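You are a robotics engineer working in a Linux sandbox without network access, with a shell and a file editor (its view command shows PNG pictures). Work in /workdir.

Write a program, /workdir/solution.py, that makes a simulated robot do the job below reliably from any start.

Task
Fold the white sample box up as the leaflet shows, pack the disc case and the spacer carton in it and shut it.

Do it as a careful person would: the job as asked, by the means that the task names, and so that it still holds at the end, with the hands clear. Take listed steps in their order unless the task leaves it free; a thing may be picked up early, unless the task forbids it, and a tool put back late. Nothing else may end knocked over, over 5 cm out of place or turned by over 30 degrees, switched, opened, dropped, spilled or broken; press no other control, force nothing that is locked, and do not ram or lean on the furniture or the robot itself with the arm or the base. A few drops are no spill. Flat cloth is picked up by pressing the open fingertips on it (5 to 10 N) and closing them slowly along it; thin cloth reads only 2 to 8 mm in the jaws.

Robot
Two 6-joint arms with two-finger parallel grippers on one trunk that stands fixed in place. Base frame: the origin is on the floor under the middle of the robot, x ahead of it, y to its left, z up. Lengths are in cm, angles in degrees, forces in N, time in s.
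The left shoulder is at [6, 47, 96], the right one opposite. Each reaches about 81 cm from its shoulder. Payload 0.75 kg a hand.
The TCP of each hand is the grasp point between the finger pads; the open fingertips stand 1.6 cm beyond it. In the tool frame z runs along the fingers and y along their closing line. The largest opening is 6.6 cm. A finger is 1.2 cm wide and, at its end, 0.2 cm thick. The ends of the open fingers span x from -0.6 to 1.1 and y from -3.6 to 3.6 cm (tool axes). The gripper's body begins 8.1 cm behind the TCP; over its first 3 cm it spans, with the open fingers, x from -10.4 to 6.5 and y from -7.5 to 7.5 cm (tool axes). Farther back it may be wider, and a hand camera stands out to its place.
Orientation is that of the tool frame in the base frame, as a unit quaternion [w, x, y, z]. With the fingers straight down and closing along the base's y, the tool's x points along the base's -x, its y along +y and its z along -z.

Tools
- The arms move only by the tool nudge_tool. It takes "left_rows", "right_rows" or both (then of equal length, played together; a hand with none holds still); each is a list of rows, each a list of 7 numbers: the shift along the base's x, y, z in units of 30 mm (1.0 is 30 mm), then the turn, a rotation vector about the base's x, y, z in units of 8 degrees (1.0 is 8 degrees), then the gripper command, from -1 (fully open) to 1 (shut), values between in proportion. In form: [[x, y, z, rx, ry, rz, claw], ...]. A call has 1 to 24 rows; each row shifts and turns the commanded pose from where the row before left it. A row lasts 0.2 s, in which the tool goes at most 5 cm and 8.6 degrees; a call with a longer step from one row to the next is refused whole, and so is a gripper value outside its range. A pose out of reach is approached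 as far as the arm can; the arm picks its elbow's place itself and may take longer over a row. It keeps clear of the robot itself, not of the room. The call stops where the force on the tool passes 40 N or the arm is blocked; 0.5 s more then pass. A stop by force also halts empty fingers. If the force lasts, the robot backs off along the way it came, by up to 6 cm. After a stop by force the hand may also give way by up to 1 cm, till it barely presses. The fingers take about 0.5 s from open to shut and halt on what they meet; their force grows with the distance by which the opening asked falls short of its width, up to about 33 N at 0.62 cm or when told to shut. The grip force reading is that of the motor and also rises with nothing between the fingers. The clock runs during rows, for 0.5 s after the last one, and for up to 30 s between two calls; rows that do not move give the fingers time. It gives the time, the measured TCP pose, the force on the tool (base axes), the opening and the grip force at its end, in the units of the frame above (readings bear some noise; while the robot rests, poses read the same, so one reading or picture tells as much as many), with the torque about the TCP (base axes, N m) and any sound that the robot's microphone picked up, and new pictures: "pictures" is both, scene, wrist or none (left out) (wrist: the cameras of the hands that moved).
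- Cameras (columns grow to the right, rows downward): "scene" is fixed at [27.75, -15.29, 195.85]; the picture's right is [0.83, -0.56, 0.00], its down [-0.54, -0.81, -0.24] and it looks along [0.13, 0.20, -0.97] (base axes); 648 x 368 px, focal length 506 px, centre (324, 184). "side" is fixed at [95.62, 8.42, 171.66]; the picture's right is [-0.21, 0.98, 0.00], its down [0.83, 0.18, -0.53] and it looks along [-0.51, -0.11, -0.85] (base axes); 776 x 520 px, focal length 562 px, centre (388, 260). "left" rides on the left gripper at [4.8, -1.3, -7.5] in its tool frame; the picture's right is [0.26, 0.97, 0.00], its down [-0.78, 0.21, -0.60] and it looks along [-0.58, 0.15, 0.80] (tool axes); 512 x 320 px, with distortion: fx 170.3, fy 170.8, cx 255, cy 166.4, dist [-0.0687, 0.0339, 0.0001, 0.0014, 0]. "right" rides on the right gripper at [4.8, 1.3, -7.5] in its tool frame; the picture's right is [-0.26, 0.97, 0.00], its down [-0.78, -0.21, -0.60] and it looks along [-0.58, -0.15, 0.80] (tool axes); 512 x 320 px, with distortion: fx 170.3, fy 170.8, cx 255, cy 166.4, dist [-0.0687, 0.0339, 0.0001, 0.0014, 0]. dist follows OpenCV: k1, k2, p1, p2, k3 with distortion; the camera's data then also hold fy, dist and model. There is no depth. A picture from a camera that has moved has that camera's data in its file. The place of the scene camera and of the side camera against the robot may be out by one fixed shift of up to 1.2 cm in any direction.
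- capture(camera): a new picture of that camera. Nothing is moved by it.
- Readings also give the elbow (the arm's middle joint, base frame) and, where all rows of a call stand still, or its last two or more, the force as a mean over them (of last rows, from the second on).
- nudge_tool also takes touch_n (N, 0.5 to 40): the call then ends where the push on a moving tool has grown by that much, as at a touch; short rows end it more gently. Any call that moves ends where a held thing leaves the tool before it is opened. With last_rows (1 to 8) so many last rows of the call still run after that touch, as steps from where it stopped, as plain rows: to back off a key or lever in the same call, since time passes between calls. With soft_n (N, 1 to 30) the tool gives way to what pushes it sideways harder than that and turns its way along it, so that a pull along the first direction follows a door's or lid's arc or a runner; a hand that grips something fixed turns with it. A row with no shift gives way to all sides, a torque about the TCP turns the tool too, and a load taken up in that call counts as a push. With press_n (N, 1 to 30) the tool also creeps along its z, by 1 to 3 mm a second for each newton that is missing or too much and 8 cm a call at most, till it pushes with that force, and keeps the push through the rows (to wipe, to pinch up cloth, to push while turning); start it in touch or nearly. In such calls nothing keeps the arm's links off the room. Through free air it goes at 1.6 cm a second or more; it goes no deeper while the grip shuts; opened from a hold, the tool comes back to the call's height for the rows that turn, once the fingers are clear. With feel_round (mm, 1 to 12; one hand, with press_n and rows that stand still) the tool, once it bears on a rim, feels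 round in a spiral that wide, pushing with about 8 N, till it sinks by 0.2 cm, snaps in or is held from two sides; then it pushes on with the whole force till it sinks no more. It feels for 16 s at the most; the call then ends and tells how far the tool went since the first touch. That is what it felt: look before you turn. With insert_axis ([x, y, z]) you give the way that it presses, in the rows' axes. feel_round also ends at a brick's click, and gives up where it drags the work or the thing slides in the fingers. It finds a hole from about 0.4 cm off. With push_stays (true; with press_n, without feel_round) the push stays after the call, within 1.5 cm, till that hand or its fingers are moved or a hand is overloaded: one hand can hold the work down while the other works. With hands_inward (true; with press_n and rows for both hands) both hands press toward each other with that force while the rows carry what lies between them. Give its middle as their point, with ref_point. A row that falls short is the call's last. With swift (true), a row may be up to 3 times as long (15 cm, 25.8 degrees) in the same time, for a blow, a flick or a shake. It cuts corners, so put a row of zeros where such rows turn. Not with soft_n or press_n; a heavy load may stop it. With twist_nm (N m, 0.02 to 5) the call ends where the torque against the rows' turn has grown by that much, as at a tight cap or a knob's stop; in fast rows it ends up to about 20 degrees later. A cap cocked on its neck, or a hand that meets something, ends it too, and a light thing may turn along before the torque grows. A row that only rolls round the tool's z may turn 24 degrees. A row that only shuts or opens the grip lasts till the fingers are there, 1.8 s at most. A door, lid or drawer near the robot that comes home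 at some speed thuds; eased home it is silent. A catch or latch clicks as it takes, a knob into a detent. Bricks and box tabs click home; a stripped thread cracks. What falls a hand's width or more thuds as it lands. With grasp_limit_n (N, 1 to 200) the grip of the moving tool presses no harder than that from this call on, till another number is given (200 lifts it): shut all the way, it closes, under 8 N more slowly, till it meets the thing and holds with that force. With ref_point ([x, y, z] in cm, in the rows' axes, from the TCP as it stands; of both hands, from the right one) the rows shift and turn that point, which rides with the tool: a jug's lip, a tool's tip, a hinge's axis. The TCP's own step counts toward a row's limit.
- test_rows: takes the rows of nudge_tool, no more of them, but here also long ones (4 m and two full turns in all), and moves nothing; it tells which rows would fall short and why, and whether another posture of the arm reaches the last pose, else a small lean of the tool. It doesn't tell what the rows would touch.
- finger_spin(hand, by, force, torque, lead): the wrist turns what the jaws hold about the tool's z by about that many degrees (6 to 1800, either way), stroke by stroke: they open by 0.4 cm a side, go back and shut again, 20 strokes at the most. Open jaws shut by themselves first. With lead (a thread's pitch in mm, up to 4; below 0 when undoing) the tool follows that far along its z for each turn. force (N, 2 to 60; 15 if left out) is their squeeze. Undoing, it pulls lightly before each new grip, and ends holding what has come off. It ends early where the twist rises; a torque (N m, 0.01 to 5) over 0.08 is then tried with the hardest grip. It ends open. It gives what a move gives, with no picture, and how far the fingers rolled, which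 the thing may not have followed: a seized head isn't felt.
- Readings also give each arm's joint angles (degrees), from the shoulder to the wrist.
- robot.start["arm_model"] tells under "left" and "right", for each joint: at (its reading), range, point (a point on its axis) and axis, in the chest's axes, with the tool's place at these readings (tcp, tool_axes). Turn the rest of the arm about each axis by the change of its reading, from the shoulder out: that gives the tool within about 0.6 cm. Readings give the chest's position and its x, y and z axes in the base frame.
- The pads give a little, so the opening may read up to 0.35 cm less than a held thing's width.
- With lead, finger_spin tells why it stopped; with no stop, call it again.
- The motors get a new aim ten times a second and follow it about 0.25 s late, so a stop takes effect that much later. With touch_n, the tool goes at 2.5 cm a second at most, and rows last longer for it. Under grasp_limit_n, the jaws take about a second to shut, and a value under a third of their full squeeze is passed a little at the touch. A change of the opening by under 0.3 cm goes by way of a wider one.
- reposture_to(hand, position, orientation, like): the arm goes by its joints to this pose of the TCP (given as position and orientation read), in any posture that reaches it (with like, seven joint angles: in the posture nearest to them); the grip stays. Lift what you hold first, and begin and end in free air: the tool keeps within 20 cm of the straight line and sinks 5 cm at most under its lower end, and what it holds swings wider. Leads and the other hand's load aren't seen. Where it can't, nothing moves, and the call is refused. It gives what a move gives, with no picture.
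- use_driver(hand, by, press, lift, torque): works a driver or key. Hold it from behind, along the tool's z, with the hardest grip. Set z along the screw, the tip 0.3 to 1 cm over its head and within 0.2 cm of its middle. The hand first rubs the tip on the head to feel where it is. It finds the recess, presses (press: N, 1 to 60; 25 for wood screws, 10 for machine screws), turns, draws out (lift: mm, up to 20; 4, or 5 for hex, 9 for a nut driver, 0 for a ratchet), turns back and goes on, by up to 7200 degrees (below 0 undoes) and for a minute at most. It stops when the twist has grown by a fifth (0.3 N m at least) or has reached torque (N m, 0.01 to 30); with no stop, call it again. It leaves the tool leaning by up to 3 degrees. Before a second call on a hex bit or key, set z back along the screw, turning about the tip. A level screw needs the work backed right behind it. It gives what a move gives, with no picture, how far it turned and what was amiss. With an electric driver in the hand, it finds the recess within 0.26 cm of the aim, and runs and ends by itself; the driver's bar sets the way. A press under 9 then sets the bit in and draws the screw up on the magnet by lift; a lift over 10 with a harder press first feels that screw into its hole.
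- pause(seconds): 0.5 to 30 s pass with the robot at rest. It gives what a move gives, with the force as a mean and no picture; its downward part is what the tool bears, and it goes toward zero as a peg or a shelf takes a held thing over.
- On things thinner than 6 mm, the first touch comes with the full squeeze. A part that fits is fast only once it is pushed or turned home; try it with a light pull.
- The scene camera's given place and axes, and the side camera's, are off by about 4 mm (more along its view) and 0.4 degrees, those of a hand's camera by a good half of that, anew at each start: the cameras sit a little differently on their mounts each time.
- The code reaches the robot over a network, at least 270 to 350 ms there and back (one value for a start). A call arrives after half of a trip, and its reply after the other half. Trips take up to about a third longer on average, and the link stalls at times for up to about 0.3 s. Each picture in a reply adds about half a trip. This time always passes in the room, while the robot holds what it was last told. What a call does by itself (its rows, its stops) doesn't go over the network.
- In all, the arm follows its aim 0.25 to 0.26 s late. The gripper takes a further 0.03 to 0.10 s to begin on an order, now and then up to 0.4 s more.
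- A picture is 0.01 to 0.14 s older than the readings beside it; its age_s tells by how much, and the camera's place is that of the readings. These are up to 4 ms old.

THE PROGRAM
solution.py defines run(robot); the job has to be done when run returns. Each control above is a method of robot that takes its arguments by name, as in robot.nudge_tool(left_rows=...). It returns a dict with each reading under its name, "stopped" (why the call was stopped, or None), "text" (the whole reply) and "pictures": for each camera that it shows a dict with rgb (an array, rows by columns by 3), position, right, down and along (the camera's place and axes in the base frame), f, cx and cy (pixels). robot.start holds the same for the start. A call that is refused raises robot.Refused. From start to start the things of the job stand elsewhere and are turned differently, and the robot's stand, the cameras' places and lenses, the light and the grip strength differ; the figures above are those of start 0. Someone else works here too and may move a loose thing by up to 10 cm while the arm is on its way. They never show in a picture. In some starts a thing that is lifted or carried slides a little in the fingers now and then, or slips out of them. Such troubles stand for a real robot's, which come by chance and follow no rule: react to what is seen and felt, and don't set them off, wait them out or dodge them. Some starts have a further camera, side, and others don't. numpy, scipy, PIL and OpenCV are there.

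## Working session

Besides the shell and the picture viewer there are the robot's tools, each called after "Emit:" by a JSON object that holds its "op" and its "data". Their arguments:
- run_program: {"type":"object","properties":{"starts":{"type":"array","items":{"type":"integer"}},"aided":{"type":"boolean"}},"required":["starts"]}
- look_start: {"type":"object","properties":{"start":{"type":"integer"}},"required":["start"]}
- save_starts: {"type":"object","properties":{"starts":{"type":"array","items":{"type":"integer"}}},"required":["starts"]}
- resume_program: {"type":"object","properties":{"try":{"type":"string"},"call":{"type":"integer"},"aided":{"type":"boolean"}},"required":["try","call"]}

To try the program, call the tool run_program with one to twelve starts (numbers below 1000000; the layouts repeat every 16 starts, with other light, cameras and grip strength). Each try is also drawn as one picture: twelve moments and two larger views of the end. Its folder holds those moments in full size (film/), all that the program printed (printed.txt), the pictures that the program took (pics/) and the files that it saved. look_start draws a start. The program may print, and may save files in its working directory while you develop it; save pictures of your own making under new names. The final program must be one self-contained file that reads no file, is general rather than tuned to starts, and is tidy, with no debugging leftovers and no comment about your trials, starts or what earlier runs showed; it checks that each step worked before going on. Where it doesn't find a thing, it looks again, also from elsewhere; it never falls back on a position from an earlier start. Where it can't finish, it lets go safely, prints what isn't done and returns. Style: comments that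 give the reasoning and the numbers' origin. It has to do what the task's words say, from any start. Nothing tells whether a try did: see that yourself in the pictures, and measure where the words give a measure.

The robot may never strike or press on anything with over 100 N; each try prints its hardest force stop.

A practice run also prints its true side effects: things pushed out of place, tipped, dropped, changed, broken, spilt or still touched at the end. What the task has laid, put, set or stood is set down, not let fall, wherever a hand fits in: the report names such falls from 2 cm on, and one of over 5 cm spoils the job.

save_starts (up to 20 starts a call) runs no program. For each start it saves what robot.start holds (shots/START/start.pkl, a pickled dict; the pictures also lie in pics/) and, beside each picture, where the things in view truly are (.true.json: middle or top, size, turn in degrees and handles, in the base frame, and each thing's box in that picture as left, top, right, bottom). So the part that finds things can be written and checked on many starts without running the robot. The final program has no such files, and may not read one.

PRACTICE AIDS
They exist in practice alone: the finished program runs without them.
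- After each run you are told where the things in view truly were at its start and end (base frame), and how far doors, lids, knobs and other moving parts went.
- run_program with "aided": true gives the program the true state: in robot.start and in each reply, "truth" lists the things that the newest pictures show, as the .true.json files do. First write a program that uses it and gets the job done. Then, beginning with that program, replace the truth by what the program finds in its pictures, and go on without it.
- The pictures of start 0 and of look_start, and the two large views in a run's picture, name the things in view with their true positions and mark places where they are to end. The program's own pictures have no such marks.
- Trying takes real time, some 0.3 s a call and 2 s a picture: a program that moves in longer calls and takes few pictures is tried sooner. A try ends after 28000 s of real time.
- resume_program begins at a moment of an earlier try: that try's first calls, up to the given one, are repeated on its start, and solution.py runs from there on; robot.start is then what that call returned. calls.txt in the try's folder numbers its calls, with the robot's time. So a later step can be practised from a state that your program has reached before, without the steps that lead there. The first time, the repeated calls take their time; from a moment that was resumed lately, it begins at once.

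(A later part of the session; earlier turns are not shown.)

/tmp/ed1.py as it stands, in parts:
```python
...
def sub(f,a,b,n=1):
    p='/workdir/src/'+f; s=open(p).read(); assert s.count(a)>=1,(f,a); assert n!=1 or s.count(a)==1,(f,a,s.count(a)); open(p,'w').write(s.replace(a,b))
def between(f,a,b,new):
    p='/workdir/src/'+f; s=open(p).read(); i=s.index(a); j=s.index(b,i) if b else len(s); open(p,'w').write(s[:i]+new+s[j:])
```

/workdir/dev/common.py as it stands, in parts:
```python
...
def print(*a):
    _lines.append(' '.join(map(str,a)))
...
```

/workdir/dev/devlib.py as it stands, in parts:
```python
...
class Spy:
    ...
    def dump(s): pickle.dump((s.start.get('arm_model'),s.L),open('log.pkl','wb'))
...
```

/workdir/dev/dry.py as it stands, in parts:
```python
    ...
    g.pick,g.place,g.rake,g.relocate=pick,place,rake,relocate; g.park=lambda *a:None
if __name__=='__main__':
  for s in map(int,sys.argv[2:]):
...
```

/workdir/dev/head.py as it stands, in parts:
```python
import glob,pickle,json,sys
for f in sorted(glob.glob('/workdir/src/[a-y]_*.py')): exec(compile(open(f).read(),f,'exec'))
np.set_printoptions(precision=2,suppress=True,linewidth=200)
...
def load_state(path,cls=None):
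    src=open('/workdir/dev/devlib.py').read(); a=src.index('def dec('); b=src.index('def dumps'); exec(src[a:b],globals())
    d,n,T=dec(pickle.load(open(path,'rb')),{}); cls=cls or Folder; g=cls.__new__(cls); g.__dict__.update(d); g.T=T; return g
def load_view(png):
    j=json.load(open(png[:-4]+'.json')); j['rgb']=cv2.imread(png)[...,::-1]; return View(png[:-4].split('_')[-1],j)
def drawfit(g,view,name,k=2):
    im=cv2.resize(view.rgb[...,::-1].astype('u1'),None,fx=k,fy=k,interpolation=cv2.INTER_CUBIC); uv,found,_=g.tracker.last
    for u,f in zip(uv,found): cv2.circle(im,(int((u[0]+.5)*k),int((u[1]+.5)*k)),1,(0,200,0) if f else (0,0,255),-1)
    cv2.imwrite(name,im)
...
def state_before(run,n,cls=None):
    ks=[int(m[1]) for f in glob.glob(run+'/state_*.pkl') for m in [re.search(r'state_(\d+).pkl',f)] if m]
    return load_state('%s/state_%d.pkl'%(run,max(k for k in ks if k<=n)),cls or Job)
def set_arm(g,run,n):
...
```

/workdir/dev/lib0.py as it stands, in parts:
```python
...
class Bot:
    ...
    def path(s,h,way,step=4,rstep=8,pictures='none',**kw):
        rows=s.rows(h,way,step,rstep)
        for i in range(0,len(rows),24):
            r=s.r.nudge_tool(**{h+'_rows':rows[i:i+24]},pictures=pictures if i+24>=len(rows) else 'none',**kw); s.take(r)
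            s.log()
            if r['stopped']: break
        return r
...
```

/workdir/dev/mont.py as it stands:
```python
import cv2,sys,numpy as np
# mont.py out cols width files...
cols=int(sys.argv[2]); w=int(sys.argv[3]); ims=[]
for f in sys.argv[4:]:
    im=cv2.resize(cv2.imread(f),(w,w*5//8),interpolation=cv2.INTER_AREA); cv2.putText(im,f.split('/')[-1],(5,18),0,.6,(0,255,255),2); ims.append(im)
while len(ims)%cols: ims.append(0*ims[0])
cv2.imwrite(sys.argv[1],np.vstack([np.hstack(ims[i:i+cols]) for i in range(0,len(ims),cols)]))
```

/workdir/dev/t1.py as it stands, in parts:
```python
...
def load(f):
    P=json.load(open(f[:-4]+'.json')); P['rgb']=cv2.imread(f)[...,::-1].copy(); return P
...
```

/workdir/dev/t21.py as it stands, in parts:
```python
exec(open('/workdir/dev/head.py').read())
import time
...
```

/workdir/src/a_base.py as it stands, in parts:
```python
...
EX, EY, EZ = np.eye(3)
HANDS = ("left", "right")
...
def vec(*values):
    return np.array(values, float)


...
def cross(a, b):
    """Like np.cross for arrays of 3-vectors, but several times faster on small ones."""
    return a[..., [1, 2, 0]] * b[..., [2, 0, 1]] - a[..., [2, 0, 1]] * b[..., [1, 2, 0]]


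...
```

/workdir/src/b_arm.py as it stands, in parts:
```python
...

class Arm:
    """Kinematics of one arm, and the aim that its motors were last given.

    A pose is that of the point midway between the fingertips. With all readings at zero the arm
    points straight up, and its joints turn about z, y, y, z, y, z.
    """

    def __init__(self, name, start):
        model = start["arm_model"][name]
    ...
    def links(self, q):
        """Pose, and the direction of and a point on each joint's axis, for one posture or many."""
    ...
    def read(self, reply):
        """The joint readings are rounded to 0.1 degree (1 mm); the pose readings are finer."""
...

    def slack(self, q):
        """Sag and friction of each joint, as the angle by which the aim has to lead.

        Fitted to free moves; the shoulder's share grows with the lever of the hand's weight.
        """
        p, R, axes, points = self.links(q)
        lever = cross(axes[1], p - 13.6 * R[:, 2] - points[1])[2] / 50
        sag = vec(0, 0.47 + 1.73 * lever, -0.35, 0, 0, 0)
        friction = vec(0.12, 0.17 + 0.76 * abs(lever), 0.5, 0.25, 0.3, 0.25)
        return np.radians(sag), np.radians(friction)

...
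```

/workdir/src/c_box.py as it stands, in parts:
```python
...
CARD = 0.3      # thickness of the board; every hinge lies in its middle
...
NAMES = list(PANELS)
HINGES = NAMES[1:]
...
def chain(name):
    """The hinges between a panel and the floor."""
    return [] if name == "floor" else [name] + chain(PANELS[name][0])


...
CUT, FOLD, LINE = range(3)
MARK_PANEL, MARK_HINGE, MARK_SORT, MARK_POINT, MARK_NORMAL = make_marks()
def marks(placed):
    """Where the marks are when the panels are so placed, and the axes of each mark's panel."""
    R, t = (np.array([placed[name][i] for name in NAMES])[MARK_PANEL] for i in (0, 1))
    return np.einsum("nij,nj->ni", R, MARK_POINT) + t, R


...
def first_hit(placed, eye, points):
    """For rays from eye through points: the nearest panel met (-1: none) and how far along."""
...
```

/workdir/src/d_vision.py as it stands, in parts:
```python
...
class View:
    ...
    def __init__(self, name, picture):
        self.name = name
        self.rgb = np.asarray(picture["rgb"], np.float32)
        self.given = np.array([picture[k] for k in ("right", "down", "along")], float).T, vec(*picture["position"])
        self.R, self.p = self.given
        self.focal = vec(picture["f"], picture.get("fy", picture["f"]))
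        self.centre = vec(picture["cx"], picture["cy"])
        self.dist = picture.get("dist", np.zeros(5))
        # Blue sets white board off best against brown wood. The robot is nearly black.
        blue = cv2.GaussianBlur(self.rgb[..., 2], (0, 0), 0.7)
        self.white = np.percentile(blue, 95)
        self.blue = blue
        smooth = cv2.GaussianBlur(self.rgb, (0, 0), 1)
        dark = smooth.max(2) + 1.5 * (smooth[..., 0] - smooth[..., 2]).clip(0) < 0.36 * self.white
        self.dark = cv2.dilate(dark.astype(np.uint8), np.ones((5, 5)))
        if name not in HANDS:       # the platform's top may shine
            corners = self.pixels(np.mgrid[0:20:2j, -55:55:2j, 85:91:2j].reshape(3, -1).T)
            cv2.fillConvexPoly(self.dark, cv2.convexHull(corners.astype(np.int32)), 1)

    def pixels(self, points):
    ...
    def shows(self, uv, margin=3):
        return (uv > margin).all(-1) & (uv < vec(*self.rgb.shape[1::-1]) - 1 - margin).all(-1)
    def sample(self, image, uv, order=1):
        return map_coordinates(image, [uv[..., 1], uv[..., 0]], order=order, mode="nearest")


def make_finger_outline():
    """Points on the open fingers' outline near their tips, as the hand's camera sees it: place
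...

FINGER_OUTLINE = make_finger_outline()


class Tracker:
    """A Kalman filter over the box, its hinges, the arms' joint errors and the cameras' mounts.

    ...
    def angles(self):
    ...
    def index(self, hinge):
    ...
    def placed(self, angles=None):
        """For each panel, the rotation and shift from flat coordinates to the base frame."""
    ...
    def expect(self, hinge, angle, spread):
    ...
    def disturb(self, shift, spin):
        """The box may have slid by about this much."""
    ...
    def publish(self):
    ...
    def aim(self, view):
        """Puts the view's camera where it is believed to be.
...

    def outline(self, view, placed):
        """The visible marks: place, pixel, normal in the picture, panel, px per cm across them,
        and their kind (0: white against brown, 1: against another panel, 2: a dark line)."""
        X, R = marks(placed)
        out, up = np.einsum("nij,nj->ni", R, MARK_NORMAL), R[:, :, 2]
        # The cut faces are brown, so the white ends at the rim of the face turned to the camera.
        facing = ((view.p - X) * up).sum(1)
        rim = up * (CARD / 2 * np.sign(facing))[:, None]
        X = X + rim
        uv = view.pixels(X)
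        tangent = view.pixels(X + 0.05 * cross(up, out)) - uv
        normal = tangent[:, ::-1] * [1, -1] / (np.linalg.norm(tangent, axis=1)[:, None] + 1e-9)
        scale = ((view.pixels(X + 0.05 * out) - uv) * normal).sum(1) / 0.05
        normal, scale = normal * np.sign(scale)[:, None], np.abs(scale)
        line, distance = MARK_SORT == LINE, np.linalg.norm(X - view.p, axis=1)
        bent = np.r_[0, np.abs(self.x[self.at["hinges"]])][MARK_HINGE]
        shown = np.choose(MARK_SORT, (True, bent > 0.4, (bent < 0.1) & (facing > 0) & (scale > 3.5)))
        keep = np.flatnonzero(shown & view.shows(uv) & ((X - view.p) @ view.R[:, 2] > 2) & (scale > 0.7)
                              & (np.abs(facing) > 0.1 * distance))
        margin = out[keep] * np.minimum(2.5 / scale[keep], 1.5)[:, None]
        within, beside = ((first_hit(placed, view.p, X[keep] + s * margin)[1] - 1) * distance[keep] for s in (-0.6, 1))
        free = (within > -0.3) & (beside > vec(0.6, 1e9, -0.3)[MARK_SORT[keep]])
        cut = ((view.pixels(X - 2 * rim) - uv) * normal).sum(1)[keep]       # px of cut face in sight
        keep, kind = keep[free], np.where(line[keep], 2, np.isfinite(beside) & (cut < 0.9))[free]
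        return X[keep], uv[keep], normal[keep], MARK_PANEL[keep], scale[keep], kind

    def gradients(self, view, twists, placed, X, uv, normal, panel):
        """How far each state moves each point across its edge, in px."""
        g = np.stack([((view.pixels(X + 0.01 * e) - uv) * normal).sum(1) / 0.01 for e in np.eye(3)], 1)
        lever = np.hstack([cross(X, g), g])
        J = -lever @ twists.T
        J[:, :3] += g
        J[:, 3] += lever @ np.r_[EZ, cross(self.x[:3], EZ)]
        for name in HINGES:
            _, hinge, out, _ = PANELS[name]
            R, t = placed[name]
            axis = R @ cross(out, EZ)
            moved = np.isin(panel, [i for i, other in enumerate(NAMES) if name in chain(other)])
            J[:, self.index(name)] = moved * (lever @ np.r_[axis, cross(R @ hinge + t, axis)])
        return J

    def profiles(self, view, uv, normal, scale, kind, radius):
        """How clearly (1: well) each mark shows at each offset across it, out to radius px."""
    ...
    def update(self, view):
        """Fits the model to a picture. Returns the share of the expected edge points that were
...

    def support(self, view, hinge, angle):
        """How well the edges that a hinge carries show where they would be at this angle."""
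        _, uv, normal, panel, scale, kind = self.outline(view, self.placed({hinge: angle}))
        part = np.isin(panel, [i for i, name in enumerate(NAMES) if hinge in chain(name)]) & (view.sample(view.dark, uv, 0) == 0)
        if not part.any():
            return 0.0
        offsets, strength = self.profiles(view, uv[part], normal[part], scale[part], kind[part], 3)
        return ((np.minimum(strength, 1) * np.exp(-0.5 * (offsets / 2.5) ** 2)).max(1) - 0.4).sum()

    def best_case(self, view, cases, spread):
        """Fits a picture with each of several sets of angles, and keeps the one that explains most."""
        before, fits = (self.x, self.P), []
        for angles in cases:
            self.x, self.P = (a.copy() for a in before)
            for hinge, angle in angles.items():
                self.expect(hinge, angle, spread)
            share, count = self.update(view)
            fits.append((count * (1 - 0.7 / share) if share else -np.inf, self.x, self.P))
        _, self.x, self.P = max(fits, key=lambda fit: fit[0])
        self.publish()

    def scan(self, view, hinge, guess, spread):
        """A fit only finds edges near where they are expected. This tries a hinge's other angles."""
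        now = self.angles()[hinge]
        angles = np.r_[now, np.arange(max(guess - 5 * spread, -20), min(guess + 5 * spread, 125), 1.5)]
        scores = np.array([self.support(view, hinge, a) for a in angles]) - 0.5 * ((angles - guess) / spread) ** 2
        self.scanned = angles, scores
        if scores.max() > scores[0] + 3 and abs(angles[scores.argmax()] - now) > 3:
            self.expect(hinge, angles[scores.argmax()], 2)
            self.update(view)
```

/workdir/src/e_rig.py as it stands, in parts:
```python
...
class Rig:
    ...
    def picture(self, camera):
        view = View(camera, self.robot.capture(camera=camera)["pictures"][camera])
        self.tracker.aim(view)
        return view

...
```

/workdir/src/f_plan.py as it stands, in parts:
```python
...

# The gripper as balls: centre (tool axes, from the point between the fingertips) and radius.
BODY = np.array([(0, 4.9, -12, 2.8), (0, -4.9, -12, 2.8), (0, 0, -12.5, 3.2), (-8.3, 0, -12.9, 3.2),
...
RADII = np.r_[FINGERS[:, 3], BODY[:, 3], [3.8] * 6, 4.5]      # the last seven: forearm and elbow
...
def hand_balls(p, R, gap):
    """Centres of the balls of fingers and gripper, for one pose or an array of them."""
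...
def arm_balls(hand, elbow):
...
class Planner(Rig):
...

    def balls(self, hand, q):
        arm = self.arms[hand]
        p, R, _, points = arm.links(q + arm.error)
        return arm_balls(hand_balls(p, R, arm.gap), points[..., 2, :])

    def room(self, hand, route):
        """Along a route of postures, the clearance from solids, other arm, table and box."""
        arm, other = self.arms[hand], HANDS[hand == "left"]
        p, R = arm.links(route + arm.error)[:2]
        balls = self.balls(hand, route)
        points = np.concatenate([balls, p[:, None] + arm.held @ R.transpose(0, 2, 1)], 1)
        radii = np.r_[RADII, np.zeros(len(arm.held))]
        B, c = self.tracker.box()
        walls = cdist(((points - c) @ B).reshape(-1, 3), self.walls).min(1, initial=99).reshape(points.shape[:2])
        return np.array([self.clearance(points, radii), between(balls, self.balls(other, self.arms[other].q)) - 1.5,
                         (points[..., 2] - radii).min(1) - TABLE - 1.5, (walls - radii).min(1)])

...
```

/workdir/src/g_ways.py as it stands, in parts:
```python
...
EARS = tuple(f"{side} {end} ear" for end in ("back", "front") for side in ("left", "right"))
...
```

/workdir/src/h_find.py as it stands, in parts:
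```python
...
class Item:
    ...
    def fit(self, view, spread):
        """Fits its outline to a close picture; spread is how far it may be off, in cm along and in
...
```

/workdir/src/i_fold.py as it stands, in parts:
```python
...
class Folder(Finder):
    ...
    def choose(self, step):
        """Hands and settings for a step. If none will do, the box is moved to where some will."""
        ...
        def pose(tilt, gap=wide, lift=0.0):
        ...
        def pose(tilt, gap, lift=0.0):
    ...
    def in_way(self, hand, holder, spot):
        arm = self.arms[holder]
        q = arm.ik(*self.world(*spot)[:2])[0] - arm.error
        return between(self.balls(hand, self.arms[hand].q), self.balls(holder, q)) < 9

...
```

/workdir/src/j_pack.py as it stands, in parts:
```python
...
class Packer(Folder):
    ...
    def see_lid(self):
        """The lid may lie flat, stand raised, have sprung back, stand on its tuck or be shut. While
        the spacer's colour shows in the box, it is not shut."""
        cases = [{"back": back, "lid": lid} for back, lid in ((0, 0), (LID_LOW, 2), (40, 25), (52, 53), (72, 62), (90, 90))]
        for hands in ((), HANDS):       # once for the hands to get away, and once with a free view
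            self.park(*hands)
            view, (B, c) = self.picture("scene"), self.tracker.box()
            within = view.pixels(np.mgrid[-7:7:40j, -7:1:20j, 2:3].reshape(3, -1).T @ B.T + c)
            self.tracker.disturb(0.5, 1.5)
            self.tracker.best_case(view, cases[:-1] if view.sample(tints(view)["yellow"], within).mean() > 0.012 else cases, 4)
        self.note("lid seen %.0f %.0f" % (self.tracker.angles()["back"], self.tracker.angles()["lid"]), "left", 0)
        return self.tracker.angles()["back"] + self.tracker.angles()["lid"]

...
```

```bash
cd /workdir; cp -r src bak/src_$(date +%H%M); cat > dev/mkset.py <<'E'
exec(open('/workdir/dev/head.py').read())
import os
rows=[]
for run in sorted(glob.glob('runs/%s_*'%sys.argv[1])):
    small={}
    for f in glob.glob(run+'/pics/*.png'):
        small[f]=cv2.resize(cv2.imread(f),(64,40),interpolation=cv2.INTER_AREA).astype(np.float32)
    def match(o,n,cam):
        o=cv2.resize(cv2.imread(o),(64,40),interpolation=cv2.INTER_AREA).astype(np.float32)
        return min((np.abs(im-o).mean(),f) for f,im in small.items() if f.endswith(cam+'.png') and -5<int(f.split('/')[-1].split('_')[0])-n<140)
    for l in open(run+'/out.txt'):
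        m=re.match(r'#(\d+) measured (.*)',l)
        if not m: continue
        n=int(m[1]); G=[(a.strip(),float(g),float(s),float(t)) for a,g,s,t in re.findall(r'([a-z ]+) guess (\S+) seen (\S+)\+-\S+ true (\S+);',m[2])]
        for cam in ('left','right'):
            o='%s/v%03d%s.jpg'%(run,n,cam[0])
            if os.path.exists(o) and os.path.exists('%s/state_%d.pkl'%(run,n)):
                e,f=match(o,n,cam); s='%s/v%03ds.jpg'%(run,n-1)
                rows.append(dict(run=run,n=n,G=G,pic=f,scene=match(s,n-1,'scene')[1] if os.path.exists(s) else None))
pickle.dump(rows,open('dev/set%s.pkl'%sys.argv[1],'wb')); print(len(rows))
E
python3 dev/mkset.py 062; cat > dev/t22.py <<'E'
# t22.py tag part nparts [srcdir]: re-measures the logged pictures
import sys
H=open('/workdir/dev/head.py').read()
if len(sys.argv)>4: H=H.replace('/workdir/src',sys.argv[4])
exec(H)
rows=pickle.load(open('dev/set062.pkl','rb')); out=[]
# all hard ones, a third of the rest
rows=[r for i,r in enumerate(rows) if (i%4==0 or any(abs(s-t)>3 or a in('inner',) for a,g,s,t in r['G'])) and not(r['run'].endswith(('137','140')) and any(a=='front' for a,*_ in r['G']) and i%3) and not (r['run'].endswith(('134','132')) and i%3)]
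def prior(r):
    g=load_state('%s/state_%d.pkl'%(r['run'],r['n']),Job); T=g.tracker; rng=np.random.default_rng(r['n']); A={k:t['now'] for k,t in g.T.items() if 'now' in t}
    for k,a in A.items():
        if k in HINGES and abs(T.angles()[k]-a)>2.5: T.expect(k,a,1.5)
    b=g.T['box']; T.x[:2]=vec(*b['centre'][:2])+rng.normal(0,.25,2); T.x[3]=np.radians(b['yaw']+rng.normal(0,.7)); T.P[[0,1,3],:]=0; T.P[:,[0,1,3]]=0; T.disturb(.7,2)
    G={a:(gs,6 if gs>70 else 10) for a,gs,s,t in r['G']}
    for a,(gs,sd) in G.items(): T.expect(a,gs,sd)
    return g,T,A,G,b
if __name__=='__main__' and sys.argv[1]!='lib':
  for r in rows[int(sys.argv[2])::int(sys.argv[3])]:
    g,T,A,G,b=prior(r); sf=None
    if r['scene']: v=load_view(r['scene']); sf=T.update(v)
    v=load_view(r['pic']); fit=T.update(v)
    for a,(gs,sd) in G.items(): T.scan(v,a,gs,sd)
    S=T.angles(); out.append(dict(r,fit=fit,sf=sf,err={a:S[a]-A[a]+(S['top']-A.get('top',0) if a=='inner' else 0) for a in G if a in A},off=T.x[:2]-b['centre'][:2],yaw=np.degrees(T.x[3])-b['yaw']))
  pickle.dump(out,open('/tmp/t22_%s_%s.pkl'%(sys.argv[1],sys.argv[2]),'wb'))
E
cat > dev/t22.sh <<'E'
#!/bin/bash
cd /workdir; export OMP_NUM_THREADS=1 OPENBLAS_NUM_THREADS=1; python3 dev/t22.py $1 0 2 $2 & python3 dev/t22.py $1 1 2 $2; wait
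python3 - $1 <<'P'
import pickle,sys,collections,numpy as np
R=sum((pickle.load(open('/tmp/t22_%s_%d.pkl'%(sys.argv[1],i),'rb')) for i in(0,1)),[]); E=collections.defaultdict(list)
for r in R:
    for a,e in r['err'].items(): E[a.split()[-1]].append((abs(e),r['run'][-3:],r['n'],e))
for k,v in E.items(): e=np.array([x[0] for x in v]); print(k,len(e),'med %.1f'%np.median(e),'>4:',(e>4).sum(),'>10:',(e>10).sum(),*['%s#%d:%.0f'%x[1:] for x in sorted(v)[::-1][:7] if x[0]>4])
f=np.array([r['fit'] for r in R]); s=np.array([r['sf'] for r in R if r['sf']]); o=np.array([np.hypot(*r['off']) for r in R]); y=np.abs([r['yaw'] for r in R])
print(len(R),'hand share pct',np.percentile(f[:,0],(5,15,50)).round(2),'count',np.percentile(f[:,1],(5,15,50)),'zero',(f[:,0]==0).sum(),'| scene',np.percentile(s[:,0],(5,15,50)).round(2),np.percentile(s[:,1],(5,15,50)),'| off',np.percentile(o,(50,90,98)).round(2),'yaw',np.percentile(y,(50,90,98)).round(2))
P
E
chmod +x dev/t22.sh; time dev/t22.sh base
```

```text
691
side 90 med 0.6 >4: 4 >10: 3 137#103:-33 137#134:-28 137#81:-14 139#222:-4
ear 61 med 0.7 >4: 16 >10: 7 130#187:-26 140#133:-24 131#243:-21 138#282:19 136#194:-18 128#437:-18 140#291:-11
inner 96 med 1.6 >4: 28 >10: 21 140#776:121 140#916:95 140#704:94 140#1000:91 137#825:90 140#543:71 140#567:66
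front 22 med 1.8 >4: 7 >10: 4 137#989:63 140#776:54 137#825:39 138#623:34 129#511:-9 136#519:-8 139#496:-4
top 13 med 7.0 >4: 10 >10: 6 137#825:55 140#776:48 140#916:28 140#704:27 140#1000:25 137#989:19 128#775:7
tuck 22 med 0.5 >4: 1 >10: 0 138#854:-6
wing 26 med 1.3 >4: 4 >10: 2 136#708:-30 136#687:-12 138#1024:4 130#935:4
238 hand share pct [0.69 0.81 0.95] count [23.7  46.55 86.  ] zero 7 | scene [0.74 0.86 0.94] [152.05 172.35 275.  ] | off [0.39 0.64 0.73] yaw [0.35 0.78 1.13]
real	1m12.984s
user	2m21.790s
sys	0m1.138s
```

```bash
cd /workdir; cat /tmp/ed1.py; python3 - <<'E'
exec(open('/tmp/ed1.py').read())
between('src/d_vision.py',"        X, R = marks(placed)\n        out, up","    def gradients",'''        X, R = marks(placed)
        out, up = np.einsum("nij,nj->ni", R, MARK_NORMAL), R[:, :, 2]
        distance, facing = np.linalg.norm(X - view.p, axis=1), ((view.p - X) * up).sum(1)
        # The cut faces are brown, so the white ends at the rim of the face turned to the camera.
        # Of a flap that is seen edge on, the inner rim shows against the blank behind it.
        edge_on = np.abs(facing) < 0.1 * distance
        rim = up * (CARD / 2 * np.where(edge_on, 1, np.sign(facing)))[:, None]
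        usable = ~edge_on | (MARK_SORT == CUT) & (((view.p - X) * out).sum(1) > 0.5 * distance) & (view.name in HANDS)
        X, along, out = X + rim, cross(up, out), np.where(edge_on[:, None], -up, out)
        uv = view.pixels(X)
        tangent = view.pixels(X + 0.05 * along) - uv
        normal = tangent[:, ::-1] * [1, -1] / (np.linalg.norm(tangent, axis=1)[:, None] + 1e-9)
        scale = ((view.pixels(X + 0.05 * out) - uv) * normal).sum(1) / 0.05
        normal, scale = normal * np.sign(scale)[:, None], np.abs(scale)
        bent = np.r_[0, np.abs(self.x[self.at["hinges"]])][MARK_HINGE]
        shown = np.choose(MARK_SORT, (True, bent > 0.4, (bent < 0.1) & (facing > 0) & (scale > 3.5)))
        keep = np.flatnonzero(usable & shown & view.shows(uv) & ((X - view.p) @ view.R[:, 2] > 2) & (scale > 0.7))
        margin = out[keep] * np.minimum(2.5 / scale[keep], 1.5)[:, None]
        within, beside = ((first_hit(placed, view.p, X[keep] + s * margin)[1] - 1) * distance[keep] for s in (-0.6, 1))
        sort = MARK_SORT[keep]
        brown = (sort == CUT) & (((view.pixels(X - 2 * rim) - uv) * normal).sum(1)[keep] > 0.9)       # px of cut face in sight
        free = (within > -0.3) & np.isfinite(within) & (beside > np.where(brown, -0.3, vec(0.6, 1e9, -0.3)[sort]))
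        keep, kind = keep[free], np.where(sort == LINE, 2, np.isfinite(beside) & ~brown)[free]
        return X[keep], uv[keep], normal[keep], MARK_PANEL[keep], scale[keep], kind

''')
sub('src/d_vision.py',"""        self.dark = cv2.dilate(dark.astype(np.uint8), np.ones((5, 5)))
""","""        flutes = np.ones((7, 7) if name in HANDS else (1, 1))     # in close pictures the board's cut edges have black holes
        self.dark = cv2.dilate(cv2.morphologyEx(dark.astype(np.uint8), cv2.MORPH_OPEN, flutes), np.ones((5, 5)))
""")
E
dev/t22.sh a
```

```text
import re
def sub(f,a,b,n=1):
    p='/workdir/src/'+f; s=open(p).read(); assert s.count(a)>=1,(f,a); assert n!=1 or s.count(a)==1,(f,a,s.count(a)); open(p,'w').write(s.replace(a,b))
def between(f,a,b,new):
    p='/workdir/src/'+f; s=open(p).read(); i=s.index(a); j=s.index(b,i) if b else len(s); open(p,'w').write(s[:i]+new+s[j:])
side 90 med 0.6 >4: 4 >10: 3 137#103:-33 137#134:-28 137#81:-14 139#222:-4
ear 61 med 0.7 >4: 16 >10: 7 130#187:-26 140#133:-24 131#243:-21 138#282:19 136#194:-18 128#437:-18 140#291:-11
inner 96 med 1.6 >4: 28 >10: 21 140#776:121 140#916:95 140#704:94 140#1000:91 137#825:90 140#543:71 140#567:66
front 22 med 1.8 >4: 7 >10: 4 137#989:63 140#776:54 137#825:39 138#623:34 129#511:-9 136#519:-8 139#496:-4
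top 13 med 7.0 >4: 10 >10: 6 137#825:55 140#776:48 140#916:28 140#704:27 140#1000:25 137#989:19 128#775:7
tuck 22 med 0.5 >4: 1 >10: 0 138#854:-6
wing 26 med 1.3 >4: 4 >10: 2 136#708:-30 136#687:-12 138#1024:4 130#935:4
238 hand share pct [0.69 0.81 0.95] count [23.7  46.55 86.  ] zero 7 | scene [0.74 0.86 0.94] [152.05 172.35 275.  ] | off [0.39 0.64 0.73] yaw [0.35 0.78 1.13]Traceback (most recent call last):
  File "<stdin>", line 2, in <module>
  File "<string>", line 5, in between
FileNotFoundError: [Errno 2] No such file or directory: '/workdir/src/src/d_vision.py'
```

```bash
cd /workdir; python3 - <<'E' || exit
exec(open('/tmp/ed1.py').read())
between('d_vision.py',"        X, R = marks(placed)\n        out, up","    def gradients",'''        X, R = marks(placed)
        out, up = np.einsum("nij,nj->ni", R, MARK_NORMAL), R[:, :, 2]
        distance, facing = np.linalg.norm(X - view.p, axis=1), ((view.p - X) * up).sum(1)
        # The cut faces are brown, so the white ends at the rim of the face turned to the camera.
        # Of a flap that is seen edge on, the inner rim shows against the blank behind it.
        edge_on = np.abs(facing) < 0.1 * distance
        rim = up * (CARD / 2 * np.where(edge_on, 1, np.sign(facing)))[:, None]
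        usable = ~edge_on | (MARK_SORT == CUT) & (((view.p - X) * out).sum(1) > 0.5 * distance) & (view.name in HANDS)
        X, along, out = X + rim, cross(up, out), np.where(edge_on[:, None], -up, out)
        uv = view.pixels(X)
        tangent = view.pixels(X + 0.05 * along) - uv
        normal = tangent[:, ::-1] * [1, -1] / (np.linalg.norm(tangent, axis=1)[:, None] + 1e-9)
        scale = ((view.pixels(X + 0.05 * out) - uv) * normal).sum(1) / 0.05
        normal, scale = normal * np.sign(scale)[:, None], np.abs(scale)
        bent = np.r_[0, np.abs(self.x[self.at["hinges"]])][MARK_HINGE]
        shown = np.choose(MARK_SORT, (True, bent > 0.4, (bent < 0.1) & (facing > 0) & (scale > 3.5)))
        keep = np.flatnonzero(usable & shown & view.shows(uv) & ((X - view.p) @ view.R[:, 2] > 2) & (scale > 0.7))
        margin = out[keep] * np.minimum(2.5 / scale[keep], 1.5)[:, None]
        within, beside = ((first_hit(placed, view.p, X[keep] + s * margin)[1] - 1) * distance[keep] for s in (-0.6, 1))
        sort = MARK_SORT[keep]
        brown = (sort == CUT) & (((view.pixels(X - 2 * rim) - uv) * normal).sum(1)[keep] > 0.9)       # px of cut face in sight
        free = (within > -0.3) & np.isfinite(within) & (beside > np.where(brown, -0.3, vec(0.6, 1e9, -0.3)[sort]))
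        keep, kind = keep[free], np.where(sort == LINE, 2, np.isfinite(beside) & ~brown)[free]
        return X[keep], uv[keep], normal[keep], MARK_PANEL[keep], scale[keep], kind

''')
sub('d_vision.py',"""        self.dark = cv2.dilate(dark.astype(np.uint8), np.ones((5, 5)))
""","""        flutes = np.ones((7, 7) if name in HANDS else (1, 1))     # in close pictures the board's cut edges have black holes
        self.dark = cv2.dilate(cv2.morphologyEx(dark.astype(np.uint8), cv2.MORPH_OPEN, flutes), np.ones((5, 5)))
""")
E
dev/t22.sh a
```

```text
side 90 med 0.6 >4: 5 >10: 3 137#103:-32 137#134:-28 137#81:-14 139#375:-7 139#222:-4
ear 61 med 0.6 >4: 15 >10: 6 130#187:-26 131#243:-21 138#282:19 136#194:-18 128#437:-18 140#291:-11 133#301:-9
inner 96 med 1.4 >4: 25 >10: 19 140#776:121 140#1000:114 140#916:114 140#704:113 137#825:107 140#543:74 137#989:70
front 22 med 1.7 >4: 7 >10: 7 137#989:60 140#776:54 137#825:41 140#704:40 140#1000:39 140#916:36 138#623:34
top 13 med 7.1 >4: 10 >10: 6 137#825:71 140#776:48 140#1000:44 140#916:41 140#704:41 137#989:36 128#775:7
tuck 22 med 0.4 >4: 1 >10: 0 138#854:-6
wing 26 med 1.3 >4: 2 >10: 2 136#708:-28 136#687:-12
238 hand share pct [0.68 0.82 0.93] count [29.7 57.  95. ] zero 3 | scene [0.74 0.86 0.94] [152.7 172.4 275. ] | off [0.38 0.64 0.76] yaw [0.34 0.79 1.12]
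```

```bash
cd /workdir; python3 - <<'E' || exit
exec(open('/tmp/ed1.py').read())
between('d_vision.py',"    def scan(",None,'''    def scan(self, view, hinge, guess, spread):
        """A fit only finds edges near where they are expected. This tries a hinge's other angles,
        also those far from the guess, since a flap may have slipped from the finger."""
        now = self.angles()[hinge]
        angles = np.r_[now, np.arange(-60 if "ear" in hinge else 0, 125, 2)]
        scores = np.array([self.support(view, hinge, a) for a in angles]) - 1.5 * np.log(1 + ((angles - guess) / spread) ** 2)
        self.scanned = angles, scores
        if scores.max() > scores[0] + 3 and abs(angles[scores.argmax()] - now) > 3:
            self.expect(hinge, angles[scores.argmax()], 2)
            self.update(view)
''')
E
time dev/t22.sh b
```

```text
side 90 med 0.6 >4: 5 >10: 3 137#134:-28 137#103:-22 137#81:-14 139#375:-7 139#222:-4
ear 61 med 0.7 >4: 15 >10: 6 130#187:-26 131#243:-21 138#282:19 136#194:-18 128#437:-18 140#291:-11 133#301:-9
inner 96 med 1.4 >4: 19 >10: 13 140#916:156 140#1000:153 140#776:121 140#704:101 137#825:74 138#623:66 137#633:27
front 22 med 1.5 >4: 6 >10: 6 138#623:-54 140#776:53 137#825:-53 140#704:42 140#916:41 137#989:-13
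top 13 med 8.0 >4: 11 >10: 6 140#1000:88 140#916:88 140#776:48 137#825:36 140#704:32 138#623:26 137#989:-8
tuck 22 med 0.4 >4: 1 >10: 0 138#854:-6
wing 26 med 1.3 >4: 2 >10: 2 136#708:-29 136#687:-15
238 hand share pct [0.68 0.82 0.93] count [29.7 57.  95. ] zero 3 | scene [0.74 0.86 0.94] [152.7 172.4 275. ] | off [0.38 0.64 0.76] yaw [0.34 0.79 1.12]
real	1m34.870s
user	3m5.032s
sys	0m0.944s
```

```bash
cd /workdir; cat > dev/t23.py <<'E'
# t23.py run#n ...: draws the re-measured pictures
import sys
cases=sys.argv[1:]; sys.argv=['x','lib']
exec(open('/workdir/dev/t22.py').read())
allrows=pickle.load(open('dev/set062.pkl','rb')); ims=[]
for c in cases:
    r=[r for r in allrows if '%s#%d'%(r['run'][-3:],r['n'])==c][0]; g,T,A,G,b=prior(r)
    if r['scene']: T.update(load_view(r['scene']))
    v=load_view(r['pic']); fit=T.update(v)
    for a,(gs,sd) in G.items():
        T.scan(v,a,gs,sd); an,sc=T.scanned; print(c,a,'guess',gs,'true',A.get(a),'seen %.0f'%T.angles()[a],'best %.0f: %.1f'%(an[sc.argmax()],sc.max()),'at truth %.1f'%sc[1+np.abs(an[1:]-A.get(a,0)).argmin()],np.round(fit,2),'top',A.get('top'),'tilt',b['tilt'])
    drawfit(g,v,'/tmp/c%s.jpg'%c.replace('#','_')); ims.append('/tmp/c%s.jpg'%c.replace('#','_'))
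import subprocess; subprocess.run(['python3','dev/mont.py','/tmp/a.jpg','2','700']+ims)
E
python3 dev/t23.py 137#134 137#103 136#708 137#633 138#623 139#375
```

```text
137#134 left side guess 2.0 true 36.4 seen 8 best 8: 13.1 at truth -1.1 [ 0.89 85.  ] top -0.0 tilt 0
137#103 left side guess 18.0 true 22.8 seen 1 best 0: 13.2 at truth 3.0 [  0.85 115.  ] top -0.0 tilt 0
136#708 left wing guess 26.0 true 42.8 seen 14 best 14: 6.7 at truth 2.7 [ 0.84 21.  ] top 92.1 tilt 0
137#633 inner guess 80.0 true 35.7 seen 63 best 26: 9.5 at truth 2.5 [ 0.73 69.  ] top -0.1 tilt 0
138#623 front guess 91.0 true 52.2 seen -2 best 0: 5.6 at truth -7.5 [ 0.75 67.  ] top 34.7 tilt 0
138#623 top guess 55.0 true 34.7 seen 60 best 60: 17.3 at truth 5.1 [ 0.75 67.  ] top 34.7 tilt 0
138#623 inner guess 124.0 true 85.9 seen 127 best 127: 9.1 at truth -3.8 [ 0.75 67.  ] top 34.7 tilt 0
139#375 left side guess 89.0 true 88.7 seen 82 best 82: 31.8 at truth 26.6 [  0.87 206.  ] top -0.0 tilt 0
```

View /tmp/a.jpg

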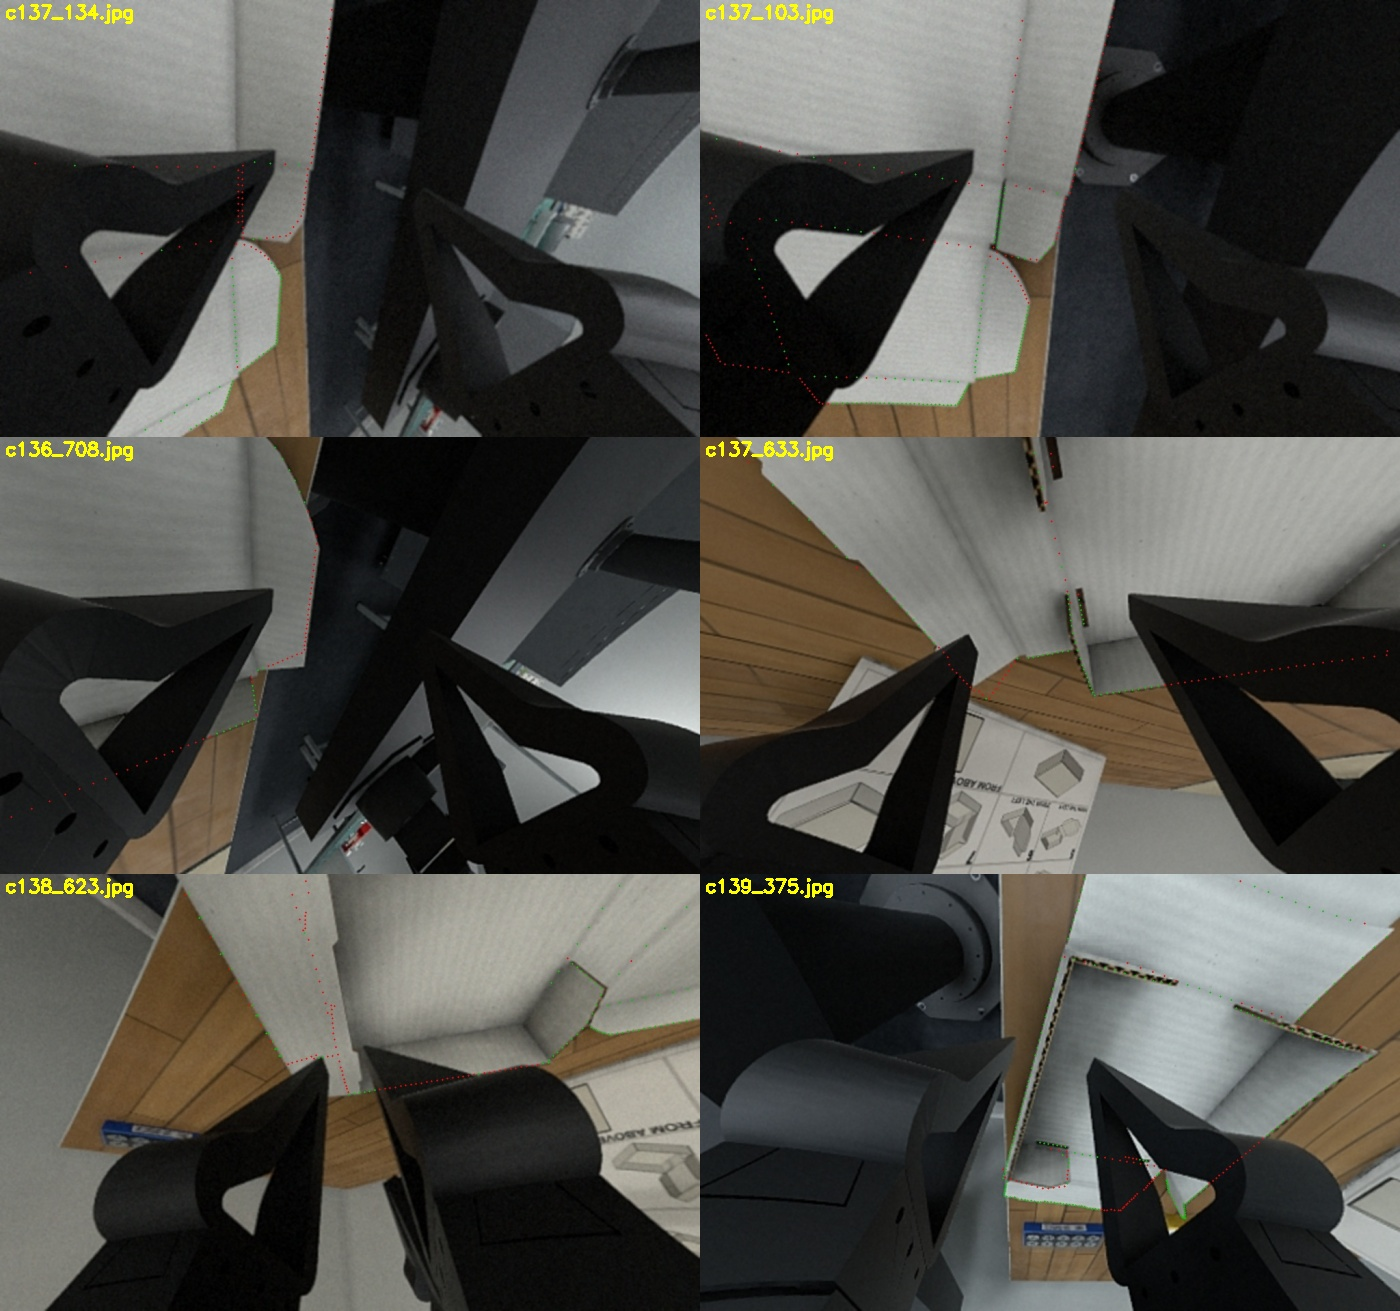

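```bash
cd /workdir; grep -n "dark" src/*.py | grep -v d_vision; python3 - <<'E' || exit
exec(open('/tmp/ed1.py').read())
sub('d_vision.py','''    def outline(self, view, placed):''','''    def hide(self, view):
        """Marks where the robot is in the way. The floor beyond the table may be as dark as the
        robot, and seen from above the robot may shine."""
        self.aim(view)
        near = np.zeros_like(view.dark)
        for hand, arm in self.arms.items():
            if hand == view.name:
                p, R = arm.pose()
                for s in (1, -1):
                    hull = view.pixels((FINGER_HULL + arm.gap / 2 * EY) * [1, s, 1] @ R.T + p)
                    cv2.fillConvexPoly(near, cv2.convexHull(hull.astype(np.int32)), 1)
                continue
            balls = arm.balls(arm.q)
            for uv, depth, radius in zip(view.pixels(balls), (balls - view.p) @ view.R[:, 2], RADII):
                if depth > radius:
                    cv2.circle(near, tuple(uv.astype(int).tolist()), int(view.focal[0] * (radius + 2 * (view.name in HANDS)) / depth), 1, -1)
        view.dark = view.dark & near if view.name in HANDS else view.dark | near

    def outline(self, view, placed):''')
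sub('d_vision.py','''FINGER_OUTLINE = make_finger_outline()
''','''FINGER_OUTLINE = make_finger_outline()
# A finger with its root and a margin: half its width and its thickness at distances from its tip.
FINGER_HULL = np.array([(s * x, y, z) for x, thick, z in ((0.8, 0.6, 0.3), (2, 4, -4.5), (3, 6, -7), (3, 6, -8.5))
                        for s in (1, -1) for y in (-0.3, thick)])
''')
sub('e_rig.py',"self.tracker.aim(view)","self.tracker.hide(view)")
# the gripper's balls move to the arm
s=open('src/f_plan.py').read(); a=s.index('# The gripper as balls'); b=s.index('def between(')
block=s[a:b]; s=s[:a]+s[b:]
s=s.replace('''    def balls(self, hand, q):
        arm = self.arms[hand]
        p, R, _, points = arm.links(q + arm.error)
        return arm_balls(hand_balls(p, R, arm.gap), points[..., 2, :])

''','')
s=s.replace("self.balls(hand, route)","arm.balls(route)").replace("self.balls(other, self.arms[other].q)","other.balls(other.q)").replace('arm, other = self.arms[hand], HANDS[hand == "left"]','arm, other = self.arms[hand], self.arms[HANDS[hand == "left"]]')
open('src/f_plan.py','w').write(s)
t=open('src/b_arm.py').read(); i=t.index('class Arm'); t=t[:i]+block+t[i:]
t=t.replace('''    def slack(self, q):''','''    def balls(self, q):
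        p, R, _, points = self.links(q + self.error)
        return arm_balls(hand_balls(p, R, self.gap), points[..., 2, :])

    def slack(self, q):''')
open('src/b_arm.py','w').write(t)
sub('i_fold.py',"between(self.balls(hand, self.arms[hand].q), self.balls(holder, q))","between(self.arms[hand].balls(self.arms[hand].q), arm.balls(q))")
between('d_vision.py',"    def support(",None,'''    def support(self, view, hinge, angle):
        """How well the edges that a hinge carries show where they would be at this angle."""
        _, uv, normal, panel, scale, kind = self.outline(view, self.placed({hinge: angle}))
        part = np.isin(panel, [i for i, name in enumerate(NAMES) if hinge in chain(name)]) & (view.sample(view.dark, uv, 0) == 0)
        if not part.any():
            return 0.0
        offsets, strength = self.profiles(view, uv[part], normal[part], scale[part], kind[part], 6)
        return ((np.minimum(strength, 1) * np.exp(-0.5 * (offsets / 5) ** 2)).max(1) - 0.4).sum()

    def best_case(self, view, cases, merit=None):
        """Fits a picture with each of several cases, given as hinge: (guess, spread), and keeps
        the one that explains most. merit may add to each fit's score. Returns that case."""
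        before, fits = (self.x, self.P), []
        for case in cases:
            self.x, self.P = (a.copy() for a in before)
            for hinge, guess in case.items():
                self.expect(hinge, *guess)
            share, count = self.update(view)
            fits.append((count * (1 - 0.5 / share) + (merit() if merit else 0) if share else -np.inf, self.x, self.P, case))
        _, self.x, self.P, case = max(fits, key=lambda fit: fit[0])
        self.publish()
        return case

    def scan(self, view, guesses):
        """Fits a picture with guesses for some hinges. A fit only finds edges near where they are
        expected, and a flap may have slipped from the finger, so each hinge's other angles are
        searched for rivals."""
        def likely():
            return -1.5 * sum(np.log(1 + ((self.angles()[hinge] - guess) / spread) ** 2) for hinge, (guess, spread) in guesses.items())

        before = self.x, self.P
        case = self.best_case(view, [guesses])
        for hinge in guesses:
            now, angles = self.angles()[hinge], np.arange(-60 if hinge in EARS else 0, 125, 3)
            scores = np.array([self.support(view, hinge, angle) for angle in angles])
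            peaks = (scores == maximum_filter1d(scores, 5)) & (np.abs(angles - now) > 4) & (scores > max(2, self.support(view, hinge, now) / 2))
            if peaks.any():
                self.x, self.P = before
                rivals = angles[peaks][np.argsort(-scores[peaks])[:3]]
                case = self.best_case(view, [case] + [{**case, hinge: (angle, 3)} for angle in rivals], likely)
''')
s=open('src/a_base.py').read(); print([l for l in s.split('\n') if 'import' in l])
s=s.replace('map_coordinates','map_coordinates, maximum_filter1d',1); open('src/a_base.py','w').write(s)
s=open('dev/t22.py').read()
s=s.replace("v=load_view(r['scene']); sf=T.update(v)","v=load_view(r['scene']); T.hide(v); sf=T.update(v)").replace("""v=load_view(r['pic']); fit=T.update(v)
    for a,(gs,sd) in G.items(): T.scan(v,a,gs,sd)""","""v=load_view(r['pic']); T.hide(v); T.scan(v,G); x,P=T.x.copy(),T.P.copy(); fit=T.update(v); T.x,T.P=x,P""")
open('dev/t22.py','w').write(s)
s=open('dev/t23.py').read(); a=s.index("    if r['scene']"); b=s.index("    drawfit")
s=s[:a]+"""    if r['scene']: v=load_view(r['scene']); T.hide(v); T.update(v)
    v=load_view(r['pic']); T.hide(v); T.scan(v,G); fit=T.update(v); v.rgb[...,2]+=60*v.dark; v.rgb=v.rgb.clip(0,255)
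    print(c,*['%s guess %.0f true %.0f seen %.0f;'%(a,G[a][0],A.get(a,-99),T.angles()[a]) for a in G],np.round(fit,2),'top',A.get('top'))
"""+s[b:]; open('dev/t23.py','w').write(s)
E
grep -n "self.balls(\|g\.balls(" src/*.py dev/*.py | head; python3 dev/t23.py 137#134 137#103 136#708 137#633 138#623 139#375
```

```text
src/c_box.py:64:    """Points along what a picture shows of the box: cut edges, folds, and dark lines on the inner
src/h_find.py:10:    return {"wood": wood, "white": (1 - wood) * ((b - 0.42) / 0.15).clip(0, 1) * (view.dark == 0) - wood,
src/h_find.py:108:            clear = view.shows(grid, 5) & (view.sample(view.dark, grid + 4 * normal[:, None], 0) == 0)
['import re', 'from contextlib import suppress', 'import cv2', 'import numpy as np', 'from scipy.ndimage import binary_dilation, binary_erosion, gaussian_filter1d, map_coordinates', 'from scipy.spatial.distance import cdist', 'from scipy.spatial.transform import Rotation']
137#134 left side guess 2 true 36 seen 20; [  0.87 109.  ] top -0.0
137#103 left side guess 18 true 23 seen -0; [  0.87 171.  ] top -0.0
136#708 left wing guess 26 true 43 seen 41; [ 0.93 54.  ] top 92.1
137#633 inner guess 80 true 36 seen 23; [ 0.81 78.  ] top -0.1
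138#623 front guess 91 true 52 seen 87; top guess 55 true 35 seen 23; inner guess 124 true 86 seen 125; [ 0.79 85.  ] top 34.7
139#375 left side guess 89 true 89 seen 88; [  0.9 212. ] top -0.0
```

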